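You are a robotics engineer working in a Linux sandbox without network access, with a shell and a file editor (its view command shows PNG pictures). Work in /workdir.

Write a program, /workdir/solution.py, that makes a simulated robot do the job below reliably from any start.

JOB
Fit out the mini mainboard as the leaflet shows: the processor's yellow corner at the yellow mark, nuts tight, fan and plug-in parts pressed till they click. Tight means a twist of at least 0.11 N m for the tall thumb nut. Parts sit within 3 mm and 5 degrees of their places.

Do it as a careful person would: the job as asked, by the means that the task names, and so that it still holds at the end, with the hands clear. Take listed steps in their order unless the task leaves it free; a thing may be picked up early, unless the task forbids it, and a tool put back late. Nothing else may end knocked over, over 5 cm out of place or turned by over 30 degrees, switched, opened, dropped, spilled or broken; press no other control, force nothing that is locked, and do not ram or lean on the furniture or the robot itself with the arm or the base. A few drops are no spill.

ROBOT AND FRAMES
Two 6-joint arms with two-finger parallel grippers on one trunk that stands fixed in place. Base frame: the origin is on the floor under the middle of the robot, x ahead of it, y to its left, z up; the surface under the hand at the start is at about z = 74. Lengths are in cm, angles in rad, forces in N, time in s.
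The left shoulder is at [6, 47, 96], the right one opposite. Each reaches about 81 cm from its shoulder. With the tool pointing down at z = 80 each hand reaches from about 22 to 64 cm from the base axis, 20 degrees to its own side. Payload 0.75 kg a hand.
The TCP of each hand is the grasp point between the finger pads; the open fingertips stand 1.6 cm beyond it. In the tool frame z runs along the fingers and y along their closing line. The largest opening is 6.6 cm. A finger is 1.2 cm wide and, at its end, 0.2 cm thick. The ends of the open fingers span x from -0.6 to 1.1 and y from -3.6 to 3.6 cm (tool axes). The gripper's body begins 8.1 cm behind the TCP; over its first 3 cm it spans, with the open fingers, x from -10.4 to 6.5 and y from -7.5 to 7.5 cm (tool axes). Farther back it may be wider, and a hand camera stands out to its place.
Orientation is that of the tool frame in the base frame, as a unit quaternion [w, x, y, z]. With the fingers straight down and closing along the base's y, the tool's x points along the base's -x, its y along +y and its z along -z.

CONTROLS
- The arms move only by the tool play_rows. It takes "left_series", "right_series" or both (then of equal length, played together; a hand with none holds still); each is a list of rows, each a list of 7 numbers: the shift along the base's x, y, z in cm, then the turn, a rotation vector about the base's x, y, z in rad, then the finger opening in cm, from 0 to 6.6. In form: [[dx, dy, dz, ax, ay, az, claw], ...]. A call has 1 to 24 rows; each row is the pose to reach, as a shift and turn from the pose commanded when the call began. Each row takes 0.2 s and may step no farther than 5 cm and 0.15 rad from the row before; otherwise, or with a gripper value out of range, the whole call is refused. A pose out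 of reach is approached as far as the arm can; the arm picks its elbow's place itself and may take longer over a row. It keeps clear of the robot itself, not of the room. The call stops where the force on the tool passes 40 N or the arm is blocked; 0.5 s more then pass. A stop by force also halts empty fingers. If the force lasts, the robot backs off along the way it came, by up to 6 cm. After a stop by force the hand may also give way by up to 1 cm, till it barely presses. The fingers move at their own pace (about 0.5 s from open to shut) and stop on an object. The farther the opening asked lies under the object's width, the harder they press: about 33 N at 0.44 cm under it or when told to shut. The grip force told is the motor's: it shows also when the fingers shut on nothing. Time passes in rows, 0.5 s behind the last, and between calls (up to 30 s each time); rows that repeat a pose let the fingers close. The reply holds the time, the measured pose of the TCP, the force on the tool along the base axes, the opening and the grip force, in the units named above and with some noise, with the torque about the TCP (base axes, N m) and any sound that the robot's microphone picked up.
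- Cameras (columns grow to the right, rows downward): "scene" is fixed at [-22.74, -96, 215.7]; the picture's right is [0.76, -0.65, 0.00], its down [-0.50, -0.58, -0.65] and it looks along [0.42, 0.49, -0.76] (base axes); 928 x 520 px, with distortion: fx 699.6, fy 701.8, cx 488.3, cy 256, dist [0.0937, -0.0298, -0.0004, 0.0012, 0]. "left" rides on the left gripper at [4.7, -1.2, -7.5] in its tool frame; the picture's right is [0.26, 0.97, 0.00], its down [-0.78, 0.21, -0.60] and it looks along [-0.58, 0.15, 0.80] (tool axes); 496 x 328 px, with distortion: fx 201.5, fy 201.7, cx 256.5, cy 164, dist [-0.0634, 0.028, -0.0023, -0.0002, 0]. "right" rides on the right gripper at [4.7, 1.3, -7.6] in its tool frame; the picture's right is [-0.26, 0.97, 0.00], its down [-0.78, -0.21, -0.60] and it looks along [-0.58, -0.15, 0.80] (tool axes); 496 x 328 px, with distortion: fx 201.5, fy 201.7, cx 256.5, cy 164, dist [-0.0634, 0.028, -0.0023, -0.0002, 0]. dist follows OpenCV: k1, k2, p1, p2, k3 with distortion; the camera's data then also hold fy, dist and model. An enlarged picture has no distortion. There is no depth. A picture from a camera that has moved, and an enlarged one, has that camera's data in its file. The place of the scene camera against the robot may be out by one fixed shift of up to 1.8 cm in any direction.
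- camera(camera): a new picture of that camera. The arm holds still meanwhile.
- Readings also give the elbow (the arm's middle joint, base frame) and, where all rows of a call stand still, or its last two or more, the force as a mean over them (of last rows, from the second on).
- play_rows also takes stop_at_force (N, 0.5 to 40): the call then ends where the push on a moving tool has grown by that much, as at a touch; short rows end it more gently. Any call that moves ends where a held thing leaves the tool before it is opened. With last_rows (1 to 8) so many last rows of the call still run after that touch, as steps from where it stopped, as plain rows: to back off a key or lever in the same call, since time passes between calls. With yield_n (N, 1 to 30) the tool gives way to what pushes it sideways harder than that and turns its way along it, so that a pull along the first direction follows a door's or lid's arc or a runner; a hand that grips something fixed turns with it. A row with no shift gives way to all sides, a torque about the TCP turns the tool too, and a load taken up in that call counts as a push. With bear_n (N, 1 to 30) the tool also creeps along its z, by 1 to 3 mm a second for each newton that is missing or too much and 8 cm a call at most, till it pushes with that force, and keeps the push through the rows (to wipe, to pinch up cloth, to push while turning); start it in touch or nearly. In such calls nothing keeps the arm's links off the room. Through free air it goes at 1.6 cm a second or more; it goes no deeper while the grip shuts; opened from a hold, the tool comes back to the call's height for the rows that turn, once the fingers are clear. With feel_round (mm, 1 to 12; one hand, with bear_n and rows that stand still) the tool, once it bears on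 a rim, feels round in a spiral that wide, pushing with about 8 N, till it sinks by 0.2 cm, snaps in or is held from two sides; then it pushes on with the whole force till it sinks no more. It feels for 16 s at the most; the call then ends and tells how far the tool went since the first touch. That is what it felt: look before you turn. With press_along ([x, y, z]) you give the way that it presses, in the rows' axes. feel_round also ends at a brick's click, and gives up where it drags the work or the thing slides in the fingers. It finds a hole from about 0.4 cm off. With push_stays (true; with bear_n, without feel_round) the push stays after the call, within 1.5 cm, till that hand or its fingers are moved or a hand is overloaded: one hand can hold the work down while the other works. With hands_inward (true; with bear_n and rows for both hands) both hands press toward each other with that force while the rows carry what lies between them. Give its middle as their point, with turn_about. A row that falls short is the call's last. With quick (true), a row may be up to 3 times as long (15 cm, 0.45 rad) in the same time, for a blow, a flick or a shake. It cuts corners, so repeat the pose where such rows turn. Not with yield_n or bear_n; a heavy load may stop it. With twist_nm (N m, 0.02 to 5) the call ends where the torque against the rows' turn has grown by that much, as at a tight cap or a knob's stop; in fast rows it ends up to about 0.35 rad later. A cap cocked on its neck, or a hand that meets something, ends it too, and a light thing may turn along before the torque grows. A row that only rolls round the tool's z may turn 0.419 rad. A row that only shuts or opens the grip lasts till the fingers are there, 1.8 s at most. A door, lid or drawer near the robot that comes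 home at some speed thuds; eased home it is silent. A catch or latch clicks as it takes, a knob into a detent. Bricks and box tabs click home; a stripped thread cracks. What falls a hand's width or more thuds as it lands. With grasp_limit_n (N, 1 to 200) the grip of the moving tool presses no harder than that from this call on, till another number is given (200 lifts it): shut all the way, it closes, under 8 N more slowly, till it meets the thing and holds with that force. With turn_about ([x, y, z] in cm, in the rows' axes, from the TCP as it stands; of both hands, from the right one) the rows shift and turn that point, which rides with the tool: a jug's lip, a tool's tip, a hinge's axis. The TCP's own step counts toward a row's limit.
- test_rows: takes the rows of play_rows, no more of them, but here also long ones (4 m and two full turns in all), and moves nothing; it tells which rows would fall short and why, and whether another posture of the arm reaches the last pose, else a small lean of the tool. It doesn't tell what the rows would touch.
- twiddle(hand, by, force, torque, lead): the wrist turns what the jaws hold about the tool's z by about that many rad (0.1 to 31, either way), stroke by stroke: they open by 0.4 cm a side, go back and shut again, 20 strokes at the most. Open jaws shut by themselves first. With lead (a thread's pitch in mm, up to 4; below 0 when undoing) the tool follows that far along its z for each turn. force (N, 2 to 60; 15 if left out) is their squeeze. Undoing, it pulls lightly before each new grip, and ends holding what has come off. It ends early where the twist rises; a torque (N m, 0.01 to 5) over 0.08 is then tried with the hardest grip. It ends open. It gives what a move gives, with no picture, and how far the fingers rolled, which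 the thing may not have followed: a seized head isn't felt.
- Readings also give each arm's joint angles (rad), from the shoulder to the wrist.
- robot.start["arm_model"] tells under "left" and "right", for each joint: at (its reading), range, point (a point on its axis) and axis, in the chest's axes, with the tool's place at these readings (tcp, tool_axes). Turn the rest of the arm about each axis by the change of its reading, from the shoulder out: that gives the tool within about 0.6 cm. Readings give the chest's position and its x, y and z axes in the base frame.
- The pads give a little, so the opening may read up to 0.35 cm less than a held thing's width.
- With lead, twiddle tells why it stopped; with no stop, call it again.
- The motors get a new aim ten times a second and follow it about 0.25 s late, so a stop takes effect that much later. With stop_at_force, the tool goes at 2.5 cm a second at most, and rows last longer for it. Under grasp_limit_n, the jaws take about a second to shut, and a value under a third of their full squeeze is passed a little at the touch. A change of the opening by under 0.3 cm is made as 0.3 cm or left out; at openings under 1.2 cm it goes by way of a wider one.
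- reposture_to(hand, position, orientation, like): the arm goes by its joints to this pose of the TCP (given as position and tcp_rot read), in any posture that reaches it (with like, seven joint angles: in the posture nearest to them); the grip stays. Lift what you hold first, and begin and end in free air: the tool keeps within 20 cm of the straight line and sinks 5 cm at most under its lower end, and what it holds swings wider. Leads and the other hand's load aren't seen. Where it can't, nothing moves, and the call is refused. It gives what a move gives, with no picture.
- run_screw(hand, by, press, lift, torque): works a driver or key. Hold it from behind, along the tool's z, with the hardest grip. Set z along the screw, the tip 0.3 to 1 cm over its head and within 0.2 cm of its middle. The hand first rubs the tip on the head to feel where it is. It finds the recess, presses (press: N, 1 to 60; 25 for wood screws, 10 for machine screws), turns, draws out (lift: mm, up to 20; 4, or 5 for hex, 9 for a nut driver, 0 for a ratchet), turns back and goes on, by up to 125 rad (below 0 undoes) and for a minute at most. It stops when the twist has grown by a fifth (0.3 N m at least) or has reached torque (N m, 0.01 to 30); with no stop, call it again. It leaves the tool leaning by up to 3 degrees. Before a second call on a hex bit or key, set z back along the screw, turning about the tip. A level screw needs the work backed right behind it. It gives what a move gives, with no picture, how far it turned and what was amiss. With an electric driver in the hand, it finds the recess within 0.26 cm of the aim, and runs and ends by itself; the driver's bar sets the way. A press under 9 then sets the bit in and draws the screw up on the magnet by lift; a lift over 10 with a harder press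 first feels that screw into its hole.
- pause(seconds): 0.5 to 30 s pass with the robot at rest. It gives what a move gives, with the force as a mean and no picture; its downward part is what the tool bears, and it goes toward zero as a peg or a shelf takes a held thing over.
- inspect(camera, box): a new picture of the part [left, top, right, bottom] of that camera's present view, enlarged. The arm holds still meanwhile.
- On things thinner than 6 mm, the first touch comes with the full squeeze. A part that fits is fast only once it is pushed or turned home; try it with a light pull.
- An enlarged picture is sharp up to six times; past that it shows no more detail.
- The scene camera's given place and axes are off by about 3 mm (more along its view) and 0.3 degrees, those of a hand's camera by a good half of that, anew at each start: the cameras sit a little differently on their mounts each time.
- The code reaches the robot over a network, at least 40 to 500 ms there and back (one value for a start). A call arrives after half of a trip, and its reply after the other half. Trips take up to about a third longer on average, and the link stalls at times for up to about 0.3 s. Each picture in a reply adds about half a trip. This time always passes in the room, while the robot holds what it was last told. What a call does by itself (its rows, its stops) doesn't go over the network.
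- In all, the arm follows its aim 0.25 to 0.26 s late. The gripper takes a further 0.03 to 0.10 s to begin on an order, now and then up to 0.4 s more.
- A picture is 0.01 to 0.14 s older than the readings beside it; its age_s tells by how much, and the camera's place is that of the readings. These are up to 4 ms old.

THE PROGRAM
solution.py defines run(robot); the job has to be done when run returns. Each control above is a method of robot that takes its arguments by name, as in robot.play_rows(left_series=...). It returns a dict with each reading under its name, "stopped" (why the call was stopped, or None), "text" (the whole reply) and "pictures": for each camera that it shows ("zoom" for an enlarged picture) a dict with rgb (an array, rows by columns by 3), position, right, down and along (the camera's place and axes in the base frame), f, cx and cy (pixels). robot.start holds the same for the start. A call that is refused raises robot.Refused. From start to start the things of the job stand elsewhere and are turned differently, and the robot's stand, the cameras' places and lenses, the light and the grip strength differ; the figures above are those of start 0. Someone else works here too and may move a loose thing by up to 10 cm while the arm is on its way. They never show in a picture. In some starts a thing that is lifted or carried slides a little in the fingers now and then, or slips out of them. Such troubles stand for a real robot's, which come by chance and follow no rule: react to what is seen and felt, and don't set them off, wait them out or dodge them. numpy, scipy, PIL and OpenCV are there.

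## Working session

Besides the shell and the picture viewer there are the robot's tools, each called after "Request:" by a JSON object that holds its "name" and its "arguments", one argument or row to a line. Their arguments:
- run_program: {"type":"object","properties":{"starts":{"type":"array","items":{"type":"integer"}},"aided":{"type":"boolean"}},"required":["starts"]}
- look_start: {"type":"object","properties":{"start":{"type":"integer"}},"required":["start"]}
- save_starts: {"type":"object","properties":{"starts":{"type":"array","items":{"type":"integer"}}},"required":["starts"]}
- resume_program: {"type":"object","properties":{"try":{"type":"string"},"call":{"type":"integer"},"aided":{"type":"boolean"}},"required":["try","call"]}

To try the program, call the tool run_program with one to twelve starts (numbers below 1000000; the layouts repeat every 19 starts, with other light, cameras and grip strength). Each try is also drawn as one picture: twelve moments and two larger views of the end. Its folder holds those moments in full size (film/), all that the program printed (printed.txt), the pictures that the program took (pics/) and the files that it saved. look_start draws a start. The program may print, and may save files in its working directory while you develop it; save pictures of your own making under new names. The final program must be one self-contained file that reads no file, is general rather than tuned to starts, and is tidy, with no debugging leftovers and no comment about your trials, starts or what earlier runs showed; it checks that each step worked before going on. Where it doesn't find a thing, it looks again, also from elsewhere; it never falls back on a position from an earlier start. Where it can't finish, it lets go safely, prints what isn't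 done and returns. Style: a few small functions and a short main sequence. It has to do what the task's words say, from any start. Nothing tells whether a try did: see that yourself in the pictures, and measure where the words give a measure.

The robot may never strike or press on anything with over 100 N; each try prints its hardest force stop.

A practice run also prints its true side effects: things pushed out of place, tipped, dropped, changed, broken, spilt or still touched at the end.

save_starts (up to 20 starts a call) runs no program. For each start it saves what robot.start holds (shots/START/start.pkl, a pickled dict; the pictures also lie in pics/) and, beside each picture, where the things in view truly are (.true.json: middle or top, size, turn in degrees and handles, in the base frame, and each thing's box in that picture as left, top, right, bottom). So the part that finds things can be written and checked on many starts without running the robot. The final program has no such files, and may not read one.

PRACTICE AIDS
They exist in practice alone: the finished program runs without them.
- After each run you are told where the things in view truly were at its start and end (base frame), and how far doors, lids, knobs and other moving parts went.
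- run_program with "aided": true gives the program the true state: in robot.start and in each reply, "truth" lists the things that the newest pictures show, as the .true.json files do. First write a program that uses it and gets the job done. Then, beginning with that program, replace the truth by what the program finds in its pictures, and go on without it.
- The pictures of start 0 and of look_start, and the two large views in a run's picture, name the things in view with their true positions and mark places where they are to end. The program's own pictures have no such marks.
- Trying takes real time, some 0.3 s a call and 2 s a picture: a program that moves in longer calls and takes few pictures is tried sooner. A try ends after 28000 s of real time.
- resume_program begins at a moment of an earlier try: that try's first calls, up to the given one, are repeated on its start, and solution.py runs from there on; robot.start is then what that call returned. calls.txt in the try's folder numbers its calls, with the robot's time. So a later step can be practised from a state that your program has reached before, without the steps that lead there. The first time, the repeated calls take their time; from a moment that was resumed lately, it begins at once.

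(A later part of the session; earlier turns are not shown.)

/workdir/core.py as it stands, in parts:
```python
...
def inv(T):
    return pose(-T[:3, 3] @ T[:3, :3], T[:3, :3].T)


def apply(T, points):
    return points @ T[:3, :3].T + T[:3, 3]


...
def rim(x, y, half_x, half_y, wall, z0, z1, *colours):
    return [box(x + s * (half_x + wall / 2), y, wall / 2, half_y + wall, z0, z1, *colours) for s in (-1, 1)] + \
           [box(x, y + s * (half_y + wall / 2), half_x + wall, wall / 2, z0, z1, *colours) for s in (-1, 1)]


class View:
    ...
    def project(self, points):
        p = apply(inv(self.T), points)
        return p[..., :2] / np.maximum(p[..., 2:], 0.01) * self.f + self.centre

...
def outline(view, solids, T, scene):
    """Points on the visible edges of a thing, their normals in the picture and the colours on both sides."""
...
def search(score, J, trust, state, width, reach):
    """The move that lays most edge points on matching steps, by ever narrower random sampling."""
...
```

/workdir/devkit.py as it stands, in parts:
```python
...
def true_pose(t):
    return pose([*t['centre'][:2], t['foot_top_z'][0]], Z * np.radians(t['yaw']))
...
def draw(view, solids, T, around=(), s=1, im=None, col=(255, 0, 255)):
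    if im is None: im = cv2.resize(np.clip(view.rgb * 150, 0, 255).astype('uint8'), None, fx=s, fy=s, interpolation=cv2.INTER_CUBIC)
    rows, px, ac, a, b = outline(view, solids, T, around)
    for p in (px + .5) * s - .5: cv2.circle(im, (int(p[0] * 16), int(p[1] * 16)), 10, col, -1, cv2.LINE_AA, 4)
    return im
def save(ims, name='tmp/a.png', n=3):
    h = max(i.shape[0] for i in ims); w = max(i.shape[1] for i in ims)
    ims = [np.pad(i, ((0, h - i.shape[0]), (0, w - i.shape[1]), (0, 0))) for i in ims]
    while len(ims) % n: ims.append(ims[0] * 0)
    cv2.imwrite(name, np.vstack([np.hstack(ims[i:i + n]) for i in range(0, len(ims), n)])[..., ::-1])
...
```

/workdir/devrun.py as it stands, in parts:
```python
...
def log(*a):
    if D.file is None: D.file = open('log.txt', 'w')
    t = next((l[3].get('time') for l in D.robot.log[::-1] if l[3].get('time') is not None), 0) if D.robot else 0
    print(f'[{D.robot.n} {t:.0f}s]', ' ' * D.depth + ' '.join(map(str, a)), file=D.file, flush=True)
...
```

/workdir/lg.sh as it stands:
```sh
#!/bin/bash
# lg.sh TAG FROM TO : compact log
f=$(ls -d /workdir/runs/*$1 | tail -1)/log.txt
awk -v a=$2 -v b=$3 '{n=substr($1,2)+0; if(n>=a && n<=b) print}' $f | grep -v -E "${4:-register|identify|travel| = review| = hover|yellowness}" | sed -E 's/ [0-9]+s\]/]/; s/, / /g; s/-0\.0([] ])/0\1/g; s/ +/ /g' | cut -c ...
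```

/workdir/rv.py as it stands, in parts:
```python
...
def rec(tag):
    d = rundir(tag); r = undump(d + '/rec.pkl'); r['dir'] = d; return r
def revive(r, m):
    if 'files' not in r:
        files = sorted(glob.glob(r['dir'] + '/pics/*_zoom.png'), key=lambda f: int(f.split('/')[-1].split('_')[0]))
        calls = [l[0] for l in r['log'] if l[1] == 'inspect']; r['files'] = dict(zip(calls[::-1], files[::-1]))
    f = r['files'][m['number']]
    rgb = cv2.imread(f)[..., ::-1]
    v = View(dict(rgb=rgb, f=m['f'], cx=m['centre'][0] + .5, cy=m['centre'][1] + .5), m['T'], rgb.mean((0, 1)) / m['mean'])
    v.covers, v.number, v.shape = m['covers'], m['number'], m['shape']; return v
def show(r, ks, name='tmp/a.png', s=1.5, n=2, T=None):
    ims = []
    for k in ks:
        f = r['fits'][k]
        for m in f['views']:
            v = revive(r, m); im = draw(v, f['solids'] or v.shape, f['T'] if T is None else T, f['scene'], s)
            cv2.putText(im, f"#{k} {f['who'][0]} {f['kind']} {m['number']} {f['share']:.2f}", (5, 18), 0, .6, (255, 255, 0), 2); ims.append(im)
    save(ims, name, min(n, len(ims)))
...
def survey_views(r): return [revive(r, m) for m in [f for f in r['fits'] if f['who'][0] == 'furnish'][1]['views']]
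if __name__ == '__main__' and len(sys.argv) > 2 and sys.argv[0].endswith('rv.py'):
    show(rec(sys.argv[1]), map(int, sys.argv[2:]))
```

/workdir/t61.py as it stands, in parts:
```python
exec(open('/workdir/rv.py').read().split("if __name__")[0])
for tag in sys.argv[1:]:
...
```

```bash
cd /workdir; cat > mv.py <<'E'
# mv.py start:fit# ... -> tmp/a.png
exec(open('/workdir/rv.py').read().split("if __name__")[0])
import os
RUN=os.environ.get('RUN','050'); ims=[]; R={}
for a in sys.argv[1:]:
    s,k=a.split(':'); r=R.get(s) or R.setdefault(s,rec(f'{RUN}_start{s}')); f=r['fits'][int(k)]
    for m in f['views']:
        v=revive(r,m); im=draw(v,f['solids'] or v.shape,f['T'],f['scene'],float(os.environ.get('S',1)))
        cv2.putText(im,f"{s}#{k} {f['who'][0]} {m['number']} {f['share']:.2f}",(5,18),0,.55,(255,255,0),2); ims.append(im)
save(ims,'tmp/a.png',min(len(ims),int(os.environ.get('N',4))))
E
python3 mv.py 63:81 71:77 72:79 71:70
```

```text
(no output)
```

View /workdir/tmp/a.png

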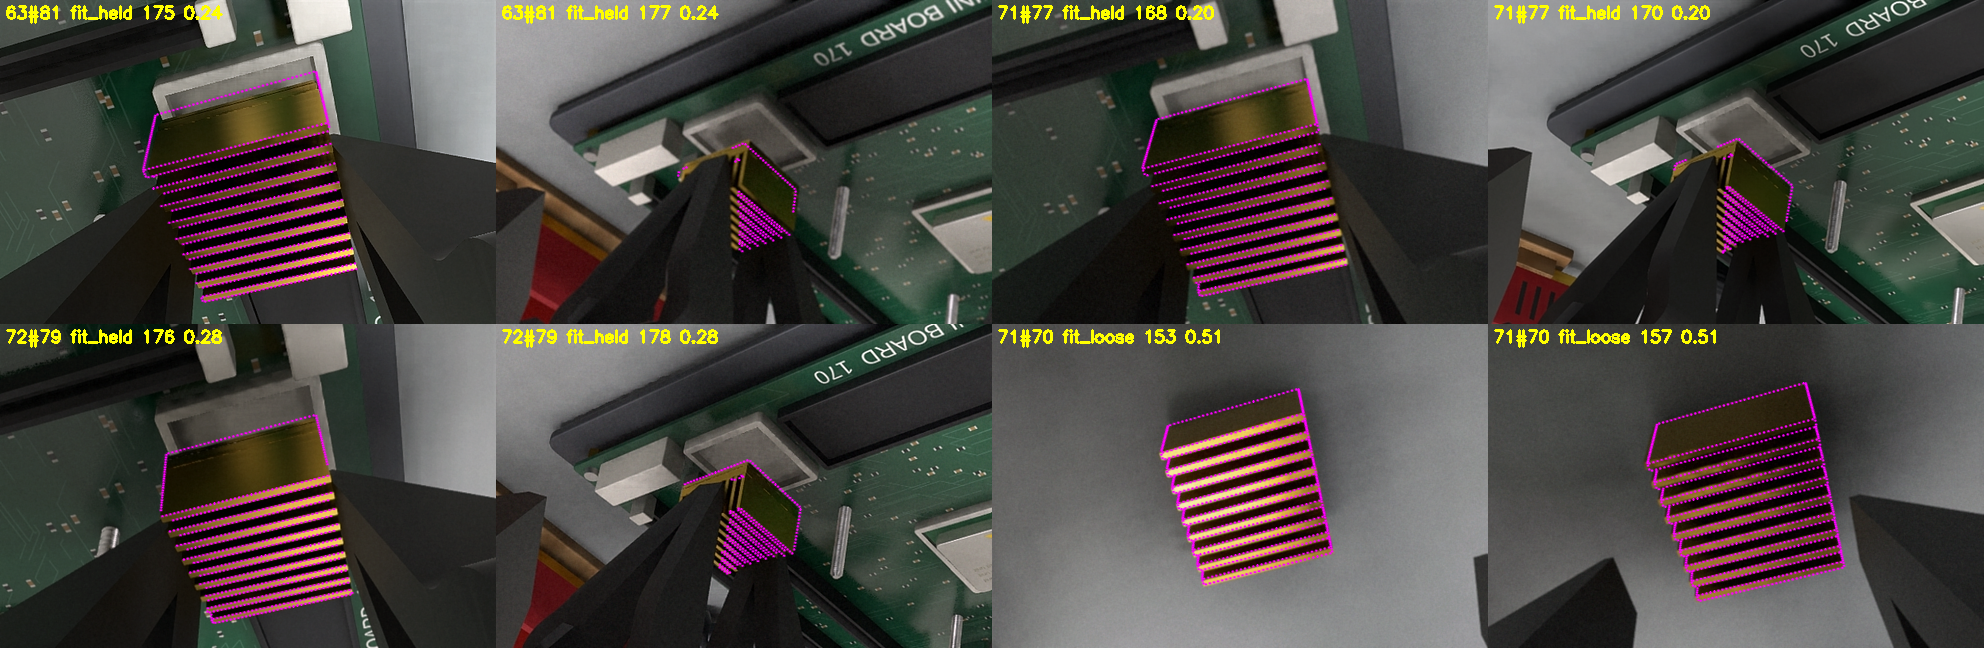

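```bash
cd /workdir; cat > ps.py <<'E'
import re,glob,sys,numpy as np,collections
RUN=sys.argv[1]; rows=collections.defaultdict(list); per=collections.defaultdict(list)
for f in sorted(glob.glob(f'runs/{RUN}_start*/log.txt')):
    s=f.split('start')[1].split('/')[0]; kind=None; cur=None
    for l in open(f):
        m=re.search(r'\] +insert (left|right) ([a-z ]+) <',l)
        if m: kind=m[2]; cur=[s+m[1][0],0,'-',0]; per[kind].append(cur)
        m=re.search(r'peck \w+ <.*> ([-\d.]+).* -> \[(.*)\]',l)
        if m and cur: rows[kind].append([float(m[1]),*eval(m[2]),0]); cur[1]+=1
        m=re.search(r'settle \w+ <.* t(\d+)>',l)
        if m and cur and cur[1]==0: cur[3]=m[1]
        if '= sunk_in True' in l: rows[kind][-1][-1]=1; cur[2]=''
for k,v in rows.items():
    v=np.array(v); print(k,len(v),'ok',int(v[:,-1].sum()),'by short',[f'{int(v[m,-1].sum())}/{m.sum()}' for a in np.arange(0,.22,.044) for m in [(v[:,0]>=a)&(v[:,0]<a+.044)]])
    print('   ',' '.join(f'{c[0]}t{c[3]}:{c[1]}{c[2]}' for c in per[k]))
E
python3 ps.py 050; ./lg.sh 050_start67 0 3000 "zzz" | awk '/insert right radio|insert left radio/{c++} c==1' | grep -E "peck|fit#|sunk|push|mispl" | head -50 | cut -c1-140
```

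```text
processor 37 ok 12 by short ['3/9', '3/10', '2/8', '2/3', '2/7']
    59lt10:4 59lt12:1 60lt3:0- 60lt3:1 62lt15:1 63lt2:1 65lt3:1 66lt2:12- 66lt2:1 67rt3:1 69rt11:1 71lt4:1 72lt24:1 77lt2:11
drive 47 ok 8 by short ['5/15', '0/5', '2/8', '1/9', '0/10']
    59lt0:3- 59lt0:12- 59lt1:12- 59lt1:12- 60rt0:0- 60rt0:0- 60rt0:0- 60rt13:0- 62rt5:1 63rt14:1 65rt31:1 66rt22:1 67rt4:1 69rt13:1 71rt0:0- 71rt0:0- 71rt0:0- 71rt15:0- 72rt24:1 77rt3:1
radio 253 ok 6 by short ['2/52', '1/49', '1/56', '1/49', '1/47']
    59lt15:12- 59lt14:12- 59lt15:12- 59lt15:12- 62lt3:10 63lt2:12- 63lt1:12- 63lt0:12- 63lt0:12- 65lt3:12- 65lt2:12- 65lt2:6 66lt3:12- 66lt2:12- 66lt2:12- 66lt1:4 67rt3:12- 67rt3:12- 67rt3:12- 67rt4:12- 69rt4:12- 69rt2:12- 69rt12:1 72lt12:1 77rt15:3
spacer 51 ok 41 by short ['8/12', '9/11', '13/14', '6/7', '5/7']
    59lt14:1 59lt22:1 59lt4:1 59lt14:2 60lt14:1 60lt5:1 60lt5:2 60lt13:1 62lt32:1 62lt13:1 62lt13:1 62lt14:1 63lt4:1 63lt4:1 63lt4:1 63lt5:1 65lt4:1 65lt14:1 65lt0:0- 65lt0:0- 65lt0:0- 65lt0:0- 65lt5:1 66lt4:1 66lt14:1 66lt4:1 66lt13:1 67lt14:5 67lt13:1 67rt5:3 69rt4:1 69lt31:1 69rt5:2 69lt14:1 71lt14:2 71lt4:1 71lt4:1 72rt32:1 72lt22:1 72lt23:1 72lt14:1 77lt4:1 77lt4:1 77lt4:1 77lt5:1
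cooler 14 ok 8 by short ['2/2', '3/4', '1/2', '0/1', '2/5']
    59lt5:1 60lt3:1 62lt15:6 63lt4:1 66lt4:1 69lt0:0- 69lt40:2 72lt24:1 77lt4:1
nut 56 ok 26 by short ['9/13', '5/12', '6/12', '4/11', '2/8']
    59lt12:1 59rt49:1 59lt0:1 59rt41:10 60rt11:1 62rt17:1 62lt41:2 62rt32:1 62rt40:2 63rt41:6 63rt50:1 63lt40:3 66lt12:1 66rt50:1 66lt41:3 66rt37:1 69rt1:1 69rt50:1 69rt45:6 69rt43:1 72rt29:2 72rt43:1 72rt41:1 72rt40:4 77lt35:1 77lt12:2
fan 9 ok 8 by short ['3/3', '1/1', '1/1', '3/3', '0/1']
    59lt4:1 60lt4:1 62lt12:0- 62lt13:2 63lt3:1 66lt4:1 69rt4:1 72lt22:1 77lt4:1
memory 341 ok 9 by short ['1/71', '1/67', '2/65', '3/67', '2/71']
    59rt20:6 60rt1:12- 60rt2:12- 60rt3:12- 60rt2:12- 60rt1:6- 60rt10:5- 60rt16:2- 60rt20:2- 62rt0:3- 62rt4:7 62rt0:0- 62rt12:0- 63rt2:6 63rt10:4 65rt0:12- 65rt1:12- 65rt2:2 65rt10:12- 65rt0:2 65rt1:12- 65rt2:5- 65rt4:1- 66rt10:9 66rt0:0- 66rt0:0- 66rt13:0- 66rt0:0- 66rt0:0- 66rt0:0- 66rt13:0- 67rt0:0- 67rt0:0- 67rt0:0- 67rt4:0- 67rt0:0- 67rt0:0- 67rt1:1- 67rt4:1- 69rt0:8- 69rt2:12- 69rt1:12- 69rt5:12- 69rt0:0- 69rt1:1- 69rt1:4- 69rt11:0- 71rt0:12- 71rt3:12- 71rt6:8 71rt9:11- 71rt27:3 71rt0:0- 71rt5:0- 72rt9:12- 72rt28:12- 72rt30:12- 72rt0:0- 77lt10:12- 77lt22:12- 77lt22:1- 77lt23:12- 77lt20:12- 77lt43:3-
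heat sink 11 ok 7 by short ['2/3', '0/0', '1/1', '1/2', '3/5']
    59lt0:0- 59lt0:0- 59lt0:0- 59lt0:0- 60rt4:1 62rt32:1 63rt0:0- 63rt0:0- 63rt0:0- 63rt15:0- 65rt3:1 66rt0:0- 66rt3:1 67rt4:1 69rt3:1- 69rt3:3- 69rt3:1 71rt0:0- 71rt0:0- 71rt0:0- 71rt0:0- 72rt0:0- 72rt0:0- 72rt0:0- 72rt24:0- 77rt11:1
[299] fit#136 register board [299] share 0.86 moved [0.22 -0.04 -0.01] [0 -0.1 -0.1]
[301] fit#137 register board [301] share 0.84 moved [0.0 -0.02 -0.01] [0 0 0.0]
[302] fit#138 register board [301 302] share 0.82 moved [0.0 0.0 0.0] [0 0 0]
[303] fit#139 register board [303] share 0.76 moved [0.05 -0.04 0.19] [0.3 0.0 0.0]
[304] fit#140 register board [303 304] share 0.76 moved [0.0 -0.02 0] [0.0 0 0]
[304] fit#141 fit_held radio [302 304] share 0.60 moved [0 -0.04 0.15] [0.1 -0.2 -0.2]
[308] peck right <37.34 -3.76 75.48 y87 t0> 0.055 -> [-0.012 0.064 0.208]
[308] sunk_in right <-7.20 1.20 1.50 y180 t0>
[309] push [0 0 -10.0] moved [0.01 0.0 -0.02] read [-0.3 -0.7 11.7] 
[310] push [0 0 -3.0] moved [0 0 0] read [-0.1 1.0 6.5] 
[311] fit#142 register board [311] share 0.80 moved [0.01 0.01 -0.04] [0.0 -0.1 -0.1]
[312] fit#143 register board [311 312] share 0.80 moved [0 0.0 0.0] [0.0 0 0]
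[313] fit#144 register board [313] share 0.72 moved [0.05 -0.03 0.19] [0.3 0.0 0.2]
[314] fit#145 register board [313 314] share 0.73 moved [0.0 -0.01 -0.01] [0 0 0]
[314] fit#146 fit_held radio [312 314] share 0.67 moved [-0.01 0 0.03] [0.3 -2.7 0.1]
[314] misplacement () <37.36 -3.75 75.45 y87 t0> <37.39 -3.68 75.69 y87 t3> -> (0.076 0.284)
[314] = sunk_in False
[316] peck right <37.37 -3.75 75.45 y87 t0> 0.132 -> [-0.027 -0.127 0.39]
[322] peck right <37.38 -3.74 75.45 y87 t0> 0.014 -> [-0.054 0.074 0.281]
[324] fit#147 register board [324] share 0.80 moved [0.01 -0.01 -0.01] [-0.1 -0.3 -0.1]
[325] fit#148 register board [324 325] share 0.79 moved [0 0.0 0.0] [0.0 0.0 0]
[326] fit#149 register board [326] share 0.75 moved [0.06 -0.03 0.19] [0.3 0.0 0.1]
[327] fit#150 register board [326 327] share 0.74 moved [0.0 -0.01 0.0] [0.0 0 0]
[327] fit#151 fit_held radio [325 327] share 0.60 moved [0.01 -0.01 -0.01] [-0.1 1.9 0.1]
[331] peck right <37.30 -3.75 75.46 y87 t0> 0.181 -> [-0.033 -0.017 0.259]
[333] peck right <37.37 -3.83 75.46 y87 t0> 0.085 -> [-0.113 0.059 0.259]
[335] peck right <37.29 -3.73 75.46 y87 t0> 0.095 -> [-0.016 -0.062 0.257]
[337] fit#152 register board [337] share 0.81 moved [-0.03 -0.08 0.0] [-0.1 -0.2 0.2]
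[338] fit#153 register board [337 338] share 0.80 moved [0.0 0 0.0] [0 0 0.0]
[339] fit#154 register board [339] share 0.74 moved [0.06 -0.02 0.2] [0.3 0.0 0.1]
[340] fit#155 register board [339 340] share 0.74 moved [0.0 -0.01 0] [0.0 0 0.0]
[340] fit#156 fit_held radio [338 340] share 0.67 moved [0.0 -0.01 0.02] [-0.1 0.3 0.0]
[344] peck right <37.27 -3.82 75.48 y87 t0> 0.041 -> [-0.016 -0.019 0.255]
[350] peck right <37.36 -3.88 75.48 y87 t0> 0.109 -> [-0.112 0.033 0.257]
[352] peck right <37.37 -3.82 75.48 y87 t0> 0.104 -> [-0.112 -0.057 0.257]
[354] fit#157 register board [354] share 0.80 moved [-0.01 -0.04 -0.04] [-0.1 -0.1 0.0]
[355] fit#158 register board [354 355] share 0.79 moved [0 0.01 0.0] [0.0 0 0]
[356] fit#159 register board [356] share 0.75 moved [0.06 -0.05 0.2] [0.3 0.0 0.1]
[357] fit#160 register board [356 357] share 0.76 moved [0.0 -0.01 -0.01] [0 0 0.0]
[357] fit#161 fit_held radio [355 357] share 0.67 moved [0 0 0.01] [0.0 -0.4 0.0]
[370] peck right <37.19 -3.86 75.44 y87 t0> 0.177 -> [-0.019 -0.074 0.363]
[374] peck right <37.27 -3.85 75.44 y87 t0> 0.126 -> [-0.083 -0.079 0.302]
[376] peck right <37.29 -3.80 75.44 y87 t0> 0.134 -> [-0.102 -0.136 0.303]
[377] push [0.0 0.0 0.0] moved [-0.05 0.08 -0.01] read [-1.0 -0.3 0.3] 
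[379] push [0.0 0.0 0.0] moved [-0.01 -0.01 0.01] read [0.6 -0.3 -0.4] 
```

```bash
cd /workdir; cat > t62.py <<'E'
exec(open('/workdir/rv.py').read().split("if __name__")[0])
ims=[]
for s in ('67','63','66'):
    r=rec('050_start'+s)
    f=[f for f in r['fits'] if f['kind']=='radio' and f['who'][:2]==['fit_held','sunk_in']][0]
    B=f['scene'][0][1]; sock=rim(-7.2,1.2,.84,1.44,.2,1.36,1.74,(1,0,0),(0,1,0))
    for m in f['views']:
        v=revive(r,m); c=v.project(apply(B,np.array([-7.2,1.2,1.9]))); h=2.2*v.f/np.linalg.norm(v.T[:3,3]-apply(B,np.array([-7.2,1.2,1.7])))
        k=650/2/h; M=np.array([[k,0,325-k*c[0]],[0,k,250-k*c[1]]]); im=cv2.warpAffine(np.clip(np.sqrt(np.maximum(v.rgb,0))*220,0,255).astype('uint8'),M,(650,500),flags=cv2.INTER_CUBIC)
        for S,T,o,col in ((f['solids'],f['T'],[],(255,0,255)),(sock,B,[(f['solids'],f['T'])],(255,255,0))):
            for p in outline(v,S,T,o)[1]: q=M@np.r_[p,1]; cv2.circle(im,(int(q[0]),int(q[1])),1,col,-1)
        ims.append(im)
save(ims[::2]+ims[1::2],'tmp/a.png',3)
E
python3 t62.py
```

```text
(no output)
```

View /workdir/tmp/a.png

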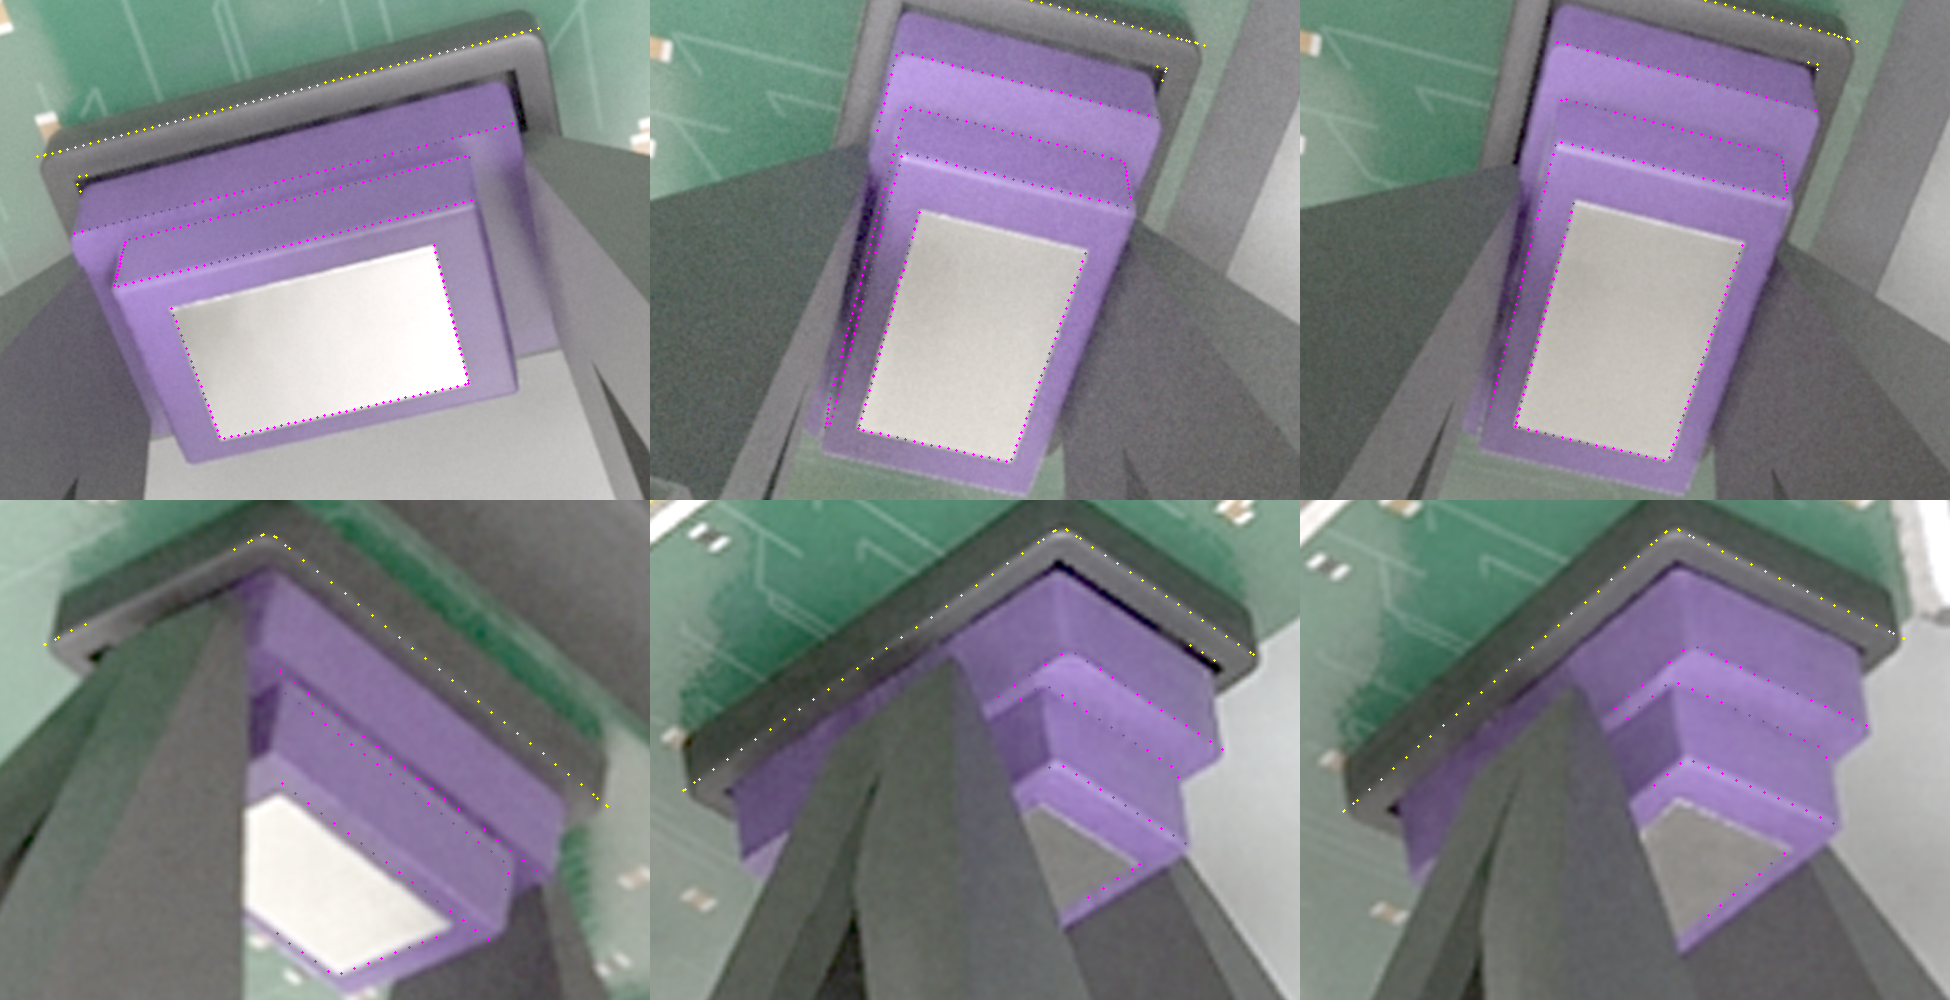

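```bash
cd /workdir
./lg.sh 050_start60 0 3000 "register|travel|settle|hover|review|grip|fit_loose" | awk '/fit_part memory/{c++} c==1' | head -48 | cut -c1-140; python3 - <<'E'
exec(open('/workdir/rv.py').read().split("if __name__")[0])
r=rec('050_start60'); 
ks=[k for k,f in enumerate(r['fits']) if f['kind']=='memory' and f['who'][0]=='fit_held']; print(ks[:12])
n0=r['fits'][ks[0]]['n']
for l in r['log']:
    if n0<l[0]<n0+45 and l[1]=='play_rows' and l[3].get('truth'):
        T=l[3]['truth']; b=[t for t in T if 'mainboard' in t['name']]; m=[t for t in T if 'memory mod' in t['name']]
        if b and m:
            B=true_pose(b[0]); m=max(m,key=lambda t:t['centre'][2]); print(l[0],len(l[2]['right_series']),apply(inv(B),np.array(m['centre'])).round(2),np.round(np.array(m['foot_top_z'])-75.5,1),m['yaw'],b[0]['yaw'],b[0]['centre'][:2],l[3]['right_force'])
E
```

```text
[1812] ====== fit_part memory cpu 437 02:00:11
[1812] fetch memory
[1828] = fetch right
[1828] put right -> (True <39.08 -5.62 75.50 y95 t0>)
[1828] insert right memory <39.08 -5.62 75.50 y95 t0>
[1836] fit#604 fit_held memory [1834 1836] share 0.45 moved [0.0 0.02 0.16] [0.4 0.1 -0.4]
[1844] peck right <38.63 -5.71 76.07 y95 t4> 0.030 <-0.00 -6.65 -0.00 y0 t0> -> [0.109 0.055 0.316]
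[1846] tuck right <39.07 -5.67 75.71 y95 t0> 0.030 -> [0.002 0.133 0.426]
[1846] sunk_in right <5.00 0.80 1.50 y180 t0>
[1847] push [0 0 -10.0] moved [0.0 0.01 0.01] read [-1.5 -1.8 8.8] 
[1848] push [0 0 -3.0] moved [-0.03 -0.01 0.01] read [-0.6 0.2 4.4] 
[1852] fit#609 fit_held memory [1850 1852] share 0.55 moved [0.07 0.02 -0.05] [0.2 0.1 -0.1]
[1852] misplacement () <39.13 -5.70 75.60 y95 t1> <39.09 -5.53 76.10 y95 t1> -> (0.174 0.531)
[1852] = sunk_in False
[1857] fit#614 fit_held memory [1855 1857] share 0.52 moved [0.01 0.0 0.07] [-0.1 0.0 0.1]
[1867] peck right <38.67 -5.75 76.00 y95 t4> 0.034 <-0.00 -6.65 -0.00 y0 t0> -> [0.158 0.023 0.227]
[1869] tuck right <39.11 -5.71 75.63 y95 t1> 0.034 -> [0.009 0.173 0.539]
[1874] fit#619 fit_held memory [1872 1874] share 0.52 moved [0.03 0.01 0.06] [0.1 0.0 -0.1]
[1877] peck right <38.67 -5.78 76.04 y95 t4> 0.072 <-0.00 -6.65 -0.00 y0 t0> -> [0.082 0.006 0.134]
[1879] tuck right <39.10 -5.74 75.67 y95 t1> 0.072 -> [-0.042 0.192 0.507]
[1884] fit#624 fit_held memory [1882 1884] share 0.54 moved [0.03 0.01 -0.01] [0 0 0.1]
[1887] peck right <38.62 -5.74 76.02 y95 t4> 0.109 <-0.00 -6.65 -0.00 y0 t0> -> [0.05 -0.038 0.156]
[1889] tuck right <39.05 -5.70 75.65 y95 t1> 0.109 -> [-0.033 0.119 0.579]
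[1894] fit#629 fit_held memory [1892 1894] share 0.53 moved [0.04 0.01 0.02] [0.6 0.1 0.2]
[1896] peck right <38.64 -5.74 76.01 y94 t4> 0.192 <-0.00 -6.65 -0.00 y0 t0> -> [-0.069 -0.008 0.251]
[1898] tuck right <39.07 -5.70 75.64 y94 t1> 0.192 -> [-0.058 0.13 0.512]
[1903] fit#634 fit_held memory [1901 1903] share 0.57 moved [0.02 0.01 0.03] [-0.1 0.1 0.1]
[1905] peck right <38.52 -5.72 76.02 y94 t4> 0.204 <-0.00 -6.65 -0.00 y0 t0> -> [-0.017 -0.034 0.314]
[1907] tuck right <38.96 -5.68 75.65 y94 t1> 0.204 -> [0.031 0.145 0.528]
[1912] fit#639 fit_held memory [1910 1912] share 0.53 moved [0.04 0.01 0.01] [0.5 0.1 0.1]
[1914] peck right <38.47 -5.75 76.02 y94 t4> 0.118 <-0.00 -6.65 -0.00 y0 t0> -> [0.004 0.041 0.101]
[1916] tuck right <38.91 -5.71 75.65 y94 t1> 0.118 -> [0.044 0.164 0.516]
[1921] fit#644 fit_held memory [1919 1921] share 0.50 moved [0.05 0.01 0.01] [-0.1 0 0.2]
[1923] peck right <38.43 -5.72 76.01 y94 t3> 0.035 <-0.00 -6.65 -0.00 y0 t0> -> [0.056 0.059 0.195]
[1925] tuck right <38.87 -5.69 75.65 y94 t0> 0.035 -> [0.083 0.13 0.526]
[1930] fit#649 fit_held memory [1928 1930] share 0.54 moved [0.05 0.0 -0.07] [0.4 0.1 0.1]
[1934] peck right <38.46 -5.84 75.94 y94 t4> 0.076 <-0.00 -6.65 -0.00 y0 t0> -> [0.076 0.098 0.221]
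[1936] tuck right <38.89 -5.81 75.57 y94 t1> 0.076 -> [0.052 0.225 0.54]
[1941] fit#654 fit_held memory [1939 1941] share 0.53 moved [0.0 0 0.01] [-0.2 0 0.1]
[1949] peck right <38.47 -5.80 75.93 y94 t4> 0.021 <-0.00 -6.65 -0.00 y0 t0> -> [-0.006 0.105 0.236]
[1951] tuck right <38.91 -5.77 75.56 y94 t1> 0.021 -> [0.023 0.179 0.543]
[1956] fit#659 fit_held memory [1954 1956] share 0.60 moved [0.0 0 -0.03] [0.3 0.1 0.0]
[1960] peck right <38.53 -5.87 75.91 y94 t4> 0.083 <-0.00 -6.65 -0.00 y0 t0> -> [-0.009 0.13 0.177]
[1962] tuck right <38.96 -5.84 75.54 y94 t1> 0.083 -> [-0.071 0.248 0.538]
[1967] fit#664 fit_held memory [1965 1967] share 0.59 moved [0 0 0.04] [-0.3 0 0]
[1972] peck right <38.32 -5.85 75.95 y94 t4> 0.021 <-0.00 -6.65 -0.00 y0 t0> -> [-0.019 0.083 0.167]
[1974] tuck right <38.76 -5.82 75.58 y94 t1> 0.021 -> [0.034 0.194 0.558]
[1974] !! insert Setback the memory didn't go in
[604, 609, 614, 619, 624, 629, 634, 639, 644, 649, 654, 659]
1837 2 [4.95 0.37 4.5 ] [1. 5.] -85.0 -85.0 [37.6, -0.9] [-2.3, -2.9, 0.0]
1838 7 [4.94 0.27 4.5 ] [1.  5.1] -85.0 -85.0 [37.6, -0.9] [0.5, 0.0, 1.6]
1839 7 [4.84 0.28 4.7 ] [1.2 5.1] -85.0 -85.0 [37.6, -0.9] [0.1, 0.5, 0.2]
1840 7 [5.07 0.56 4.6 ] [1.1 5.1] -85.0 -85.0 [37.6, -0.9] [1.7, -0.4, 1.2]
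1841 7 [4.95 0.37 4.6 ] [1.1 5.1] -85.0 -85.0 [37.6, -0.9] [0.4, 1.3, 1.3]
1842 7 [4.95 0.37 4.6 ] [1.1 5.1] -85.0 -85.0 [37.6, -0.9] [-0.2, 0.5, 0.2]
1843 7 [4.96 0.47 4.6 ] [1.1 5.1] -85.0 -85.0 [37.6, -0.9] [-0.1, 1.2, 0.9]
1844 4 [4.97 0.57 3.9 ] [0.4 4.4] -85.0 -85.0 [37.6, -0.9] [-3.1, -3.7, 1.8]
1845 6 [4.99 0.87 3.9 ] [0.3 4.5] -85.0 -85.0 [37.6, -0.9] [-6.2, -5.4, 2.3]
1846 4 [4.8  0.89 3.7 ] [0.5 3.8] -85.0 -85.0 [37.6, -0.9] [1.4, 3.1, 0.7]
1847 3 [4.8  0.89 3.7 ] [0.5 3.8] -85.0 -85.0 [37.6, -0.9] [-1.5, -1.8, 8.8]
1848 3 [4.79 0.79 3.7 ] [0.5 3.9] -85.0 -85.0 [37.6, -0.9] [-0.6, 0.2, 4.4]
1853 2 [5.09 0.76 4.7 ] [1.6 4.9] -85.0 -85.0 [37.6, -0.9] [3.6, 4.7, -2.5]
1858 2 [5.03 0.16 4.4 ] [0.9 5. ] -85.0 -85.0 [37.6, -0.9] [-3.4, -4.4, 0.5]
1859 1 [4.94 0.27 5.3 ] [1.8 5.9] -85.0 -85.0 [37.6, -0.9] [0.8, 1.5, -2.1]
1860 2 [4.95 0.37 4.5 ] [1. 5.] -85.0 -85.0 [37.6, -0.9] [0.3, 0.5, 1.4]
1861 7 [4.95 0.37 4.5 ] [1. 5.] -85.0 -85.0 [37.6, -0.9] [-0.7, 0.0, 0.5]
1862 7 [5.16 0.45 4.4 ] [0.9 5. ] -85.0 -85.0 [37.6, -0.9] [-1.2, -0.2, 1.0]
1863 7 [5.14 0.25 4.3 ] [0.7 4.8] -85.0 -85.0 [37.6, -0.9] [-2.0, -1.9, 1.4]
1864 7 [5.15 0.35 4.5 ] [0.9 5. ] -85.0 -85.0 [37.6, -0.9] [-0.2, 0.0, 0.2]
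1865 7 [5.05 0.36 4.5 ] [1. 5.] -85.0 -85.0 [37.6, -0.9] [0.0, 1.3, -0.2]
1866 7 [5.15 0.35 4.5 ] [0.9 5. ] -85.0 -85.0 [37.6, -0.9] [-1.7, -1.5, 1.0]
1867 4 [5.07 0.56 3.7 ] [0.2 4.2] -85.0 -85.0 [37.6, -0.9] [-4.4, -3.8, 0.3]
1868 6 [5.   0.97 3.8 ] [0.2 4.4] -85.0 -85.0 [37.5, -0.9] [-5.7, -5.3, 1.6]
1869 4 [4.9  0.88 3.7 ] [0.4 3.9] -85.0 -85.0 [37.5, -0.9] [0.6, 2.8, 1.4]
1870 2 [5.18 0.65 4.5 ] [1.2 4.8] -85.0 -85.0 [37.5, -0.9] [2.5, 2.8, -2.1]
1875 2 [5.26 0.44 4.3 ] [0.8 4.9] -85.0 -85.0 [37.5, -0.9] [-3.1, -3.8, 0.9]
1876 7 [5.07 0.56 4.5 ] [1. 5.] -85.0 -85.0 [37.5, -0.9] [0.7, 0.6, -0.2]
1877 4 [5.07 0.56 3.6 ] [0.1 4.1] -85.0 -85.0 [37.5, -0.9] [-2.9, -4.5, 0.2]
1878 7 [5.   0.97 3.8 ] [0.2 4.4] -85.0 -85.0 [37.5, -0.9] [-7.1, -7.2, 3.5]
1879 4 [4.9  0.88 3.7 ] [0.5 3.9] -85.0 -85.0 [37.5, -0.9] [-0.8, 1.7, -0.5]
1880 2 [4.99 0.87 4.7 ] [1.6 4.9] -85.0 -85.0 [37.5, -0.9] [2.9, 4.2, -2.1]
```

```bash
cd /workdir; cat > mt.py <<'E'
# mt.py start from to name : truth of a thing in the board frame per call
exec(open('/workdir/rv.py').read().split("if __name__")[0])
import os
def track(r,a,b,name,near=None):
    B=None; last=None
    for l in r['log']:
        T=l[3].get('truth') or []; bb=[t for t in T if 'mainboard' in t['name']]
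        if bb: B=true_pose(bb[0]); by=bb[0]['yaw']
        m=[t for t in T if name in t['name'] and 'rest' not in t['name']]
        if a<=l[0]<=b and m:
            m=min(m,key=lambda t:np.linalg.norm(apply(inv(B),np.array(t['centre']))[:2]-(near or (0,0))))
            side=next((k[:-7] for k in l[2] if k.endswith('_series')),None)
            s=f"{apply(inv(B),np.array(m['centre'])).round(2).tolist()} {np.round(np.array(m['foot_top_z'])-74,1).tolist()} y{m['yaw']-by:.0f}"
            if side or s!=last: print('  ',l[0],s,*( [l[3][side+'_force'],l[3][side+'_width']] if side else []))
            last=s
if __name__=='__main__' and sys.argv[0].endswith('mt.py'): track(rec(f"{os.environ.get('RUN','050')}_start{sys.argv[1]}"),int(sys.argv[2]),int(sys.argv[3]),sys.argv[4],tuple(map(float,sys.argv[5:7])) or None)
E
for s in 59 62 63 66 65; do echo == $s; grep -B9 -m1 "memory doesn't sit" runs/050_start$s/log.txt | grep -E "inspect mem|mispl|let_go" | sed -E 's/ +/ /g; s/, / /g'| cut -c1-130;  n=$(grep -m1 "memory doesn't sit" runs/050_start$s/log.txt | sed -E 's/^\[([0-9]+).*/\1/'); grep -E "^\[$((n-7)) " runs/050_start$s/log.txt | grep mispl | sed -E 's/ +/ /g; s/, / /g'| cut -c1-130; python3 mt.py $s $((n-15)) $n memory; done
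```

```text
== 59
[2197 2994s] let_go right -> memory
[2201 2994s] fit#738 inspect memory [2199 2201] share 0.03 moved [0.0 -0.01 0.01] [-0.2 0.1 0.1]
[2201 2994s] misplacement () <52.25 1.75 75.51 y-86 t0> <52.25 1.75 75.71 y-86 t0> -> (0.006 0.215)
[2194 2989s] misplacement () <52.46 2.10 75.58 y93 t0> <51.11 0.53 75.49 y95 t0> -> (2.063 -0.038)
   2186 [5.71, 0.0, 3.0] [1.4, 4.7] y2 [2.6, 3.4, 4.5] 0.57
   2187 [5.82, 0.3, 3.2] [1.6, 4.9] y2 [-1.6, -3.0, -0.4] 0.57
   2188 [5.82, 0.3, 3.3] [1.6, 4.9] y2 [-1.7, -2.4, -0.1] 0.57
   2189 [6.2, -0.12, 3.0] [1.4, 4.7] y2 [4.9, 6.8, 9.6] 0.57
   2190 [6.48, -0.54, 3.1] [1.4, 4.8] y2 [-2.9, -1.7, -0.2] 0.57
   2195 [6.57, -0.66, 3.2] [1.6, 4.9] y1 [-1.4, 0.2, -2.7] 0.57
   2196 [6.77, -0.67, 2.5] [1.1, 3.8] y-2 [3.1, 3.3, -0.3] 1.48
   2197 [6.77, -0.67, 2.5] [1.1, 3.8] y-2 [1.2, 2.9, 0.6] 1.48
== 62
[2064 2702s] fit#671 inspect memory [2062 2064] share 0.04 moved [-0.01 0.01 0.0] [0.2 -0.1 -0.1]
[2064 2702s] misplacement () <48.39 -6.29 75.44 y-83 t0> <48.38 -6.27 75.44 y-84 t0> -> (0.012 0.018)
   2049 [5.54, 0.83, 3.0] [1.4, 4.7] y-1 [0.8, 1.6, -1.3] 0.0
   2050 [5.54, 0.83, 3.0] [1.4, 4.7] y-1 [1.2, 0.2, 0.9] 0.0
   2051 [5.54, 0.83, 3.0] [1.4, 4.7] y-1 [0.5, 1.3, 0.5] 0.0
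   2052 [9.98, 0.89, 0.8] [-0.1, 1.8] y179 [1.1, 1.2, 0.8] 0.0
   2053 [9.98, 0.89, 0.8] [-0.1, 1.8] y179 [0.3, 0.9, 2.0] 0.0
   2054 [9.98, 0.89, 0.8] [-0.1, 1.8] y179 [4.7, 5.8, 22.0] 0.0
   2055 [9.98, 0.89, 0.8] [-0.1, 1.8] y179 [0.3, 1.4, 27.1] 0.0
   2056 [9.98, 0.89, 0.8] [-0.1, 1.8] y179 [3.5, 4.2, 35.6] 0.0
   2057 [9.98, 0.89, 0.8] [-0.1, 1.8] y179 [-1.6, -1.0, 35.8] 0.0
   2058 [9.98, 0.89, 0.8] [-0.1, 1.8] y179 [3.0, 2.8, 2.2] 0.0
   2059 [9.98, 0.89, 0.8] [-0.1, 1.8] y179 [0.2, 0.5, -2.2] 0.0
   2060 [9.98, 0.89, 0.8] [-0.1, 1.8] y179 [-0.4, -2.1, -1.8] 4.0
== 63
[1900 2800s] let_go right -> memory
[1904 2800s] fit#796 inspect memory [1902 1904] share 0.03 moved [0.04 0.0 0.02] [-0.9 -0.1 0.2]
[1904 2800s] misplacement () <42.83 1.57 75.47 y-89 t0> <42.84 1.57 75.67 y-89 t1> -> (0.018 0.309)
[1897 2793s] misplacement () <42.83 1.61 75.47 y-89 t0> <42.62 0.95 75.29 y-90 t1> -> (0.692 -0.164)
   1889 [5.2, 0.01, 3.8] [2.0, 5.6] y179 [1.8, 3.2, 7.2] 0.57
   1890 [5.41, 0.51, 4.5] [2.7, 6.2] y179 [-2.9, -3.5, -0.3] 0.57
   1891 [5.41, 0.61, 3.4] [1.6, 5.2] y179 [1.4, 2.3, -1.7] 0.57
   1892 [5.51, 0.6, 3.0] [1.4, 4.7] y179 [3.8, 3.9, 10.0] 0.57
   1893 [5.51, 0.6, 3.0] [1.4, 4.7] y179 [3.0, 4.7, 5.3] 0.57
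   1898 [5.51, 0.6, 3.0] [1.4, 4.7] y179 [2.7, 3.4, 1.8] 0.57
   1899 [5.71, 0.6, 3.0] [1.3, 4.7] y179 [-4.3, -5.6, 0.3] 1.48
   1900 [10.21, 0.52, 0.7] [-0.1, 1.5] y0 [1.8, 2.6, -0.3] 1.48
== 66
[2234 2777s] let_go right -> memory
[2238 2777s] fit#883 inspect memory [2236 2238] share 0.01 moved [-0.0 0.0 -0.0] [0.0 0.1 -0.1]
[2238 2777s] misplacement () <47.85 -0.99 75.44 y-87 t0> <47.85 -0.99 75.62 y-87 t0> -> (0.003 0.188)
[2231 2772s] misplacement () <47.87 -0.96 75.46 y93 t0> <48.02 -1.36 75.37 y93 t1> -> (0.426 -0.061)
   2223 [5.44, 0.72, 3.6] [1.6, 5.6] y0 [-2.1, -3.7, 2.0] 0.58
   2224 [5.37, 1.22, 3.4] [1.4, 5.5] y0 [-5.0, -6.2, 1.3] 0.58
   2225 [5.47, 1.12, 3.2] [1.5, 4.9] y0 [3.5, 5.0, -1.6] 0.58
   2226 [5.46, 1.02, 3.0] [1.4, 4.7] y0 [-0.4, -1.2, 7.6] 0.58
   2227 [5.46, 1.02, 3.0] [1.4, 4.7] y0 [1.1, -0.3, 3.5] 0.58
   2232 [5.46, 1.02, 3.0] [1.4, 4.7] y0 [1.5, 2.2, 5.0] 0.58
   2233 [5.66, 1.01, 3.0] [1.3, 4.7] y0 [1.6, 3.1, 0.2] 1.47
   2234 [10.37, 1.06, 0.7] [-0.1, 1.5] y181 [-0.1, 0.0, -1.1] 1.47
== 65
[1325 1897s] let_go right -> memory
[1329 1897s] fit#578 inspect memory [1327 1329] share 0.04 moved [0.0 0.09 -0.09] [0.5 -0.8 -0.6]
[1329 1897s] misplacement () <45.69 -4.00 75.48 y-89 t0> <45.70 -3.93 75.58 y-90 t1> -> (0.074 0.157)
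[1322 1890s] misplacement () <45.65 -3.96 75.48 y91 t0> <45.63 -4.53 75.30 y91 t1> -> (0.569 -0.144)
   1314 [5.41, 0.31, 3.7] [1.7, 5.8] y-1 [-2.8, -4.5, 1.3] 0.58
   1315 [5.42, 1.01, 3.5] [1.5, 5.6] y-1 [-7.2, -6.6, 0.2] 0.58
   1316 [5.42, 1.01, 3.3] [1.6, 5.0] y-1 [5.8, 6.0, -1.5] 0.58
   1317 [5.51, 0.8, 3.0] [1.4, 4.7] y0 [-3.6, -4.6, 7.2] 0.58
   1318 [5.61, 0.7, 3.0] [1.4, 4.7] y0 [0.1, 0.4, 0.5] 0.58
   1319 [5.51, 0.7, 3.0] [1.4, 4.7] y0
   1323 [5.61, 0.6, 3.0] [1.4, 4.7] y0 [-4.1, -6.0, -0.2] 0.58
   1324 [5.81, 0.6, 3.0] [1.3, 4.7] y0 [2.2, 2.4, 0.5] 1.48
   1325 [9.81, 0.53, 0.9] [-0.1, 1.9] y179 [-0.8, -0.1, -2.3] 1.48
```

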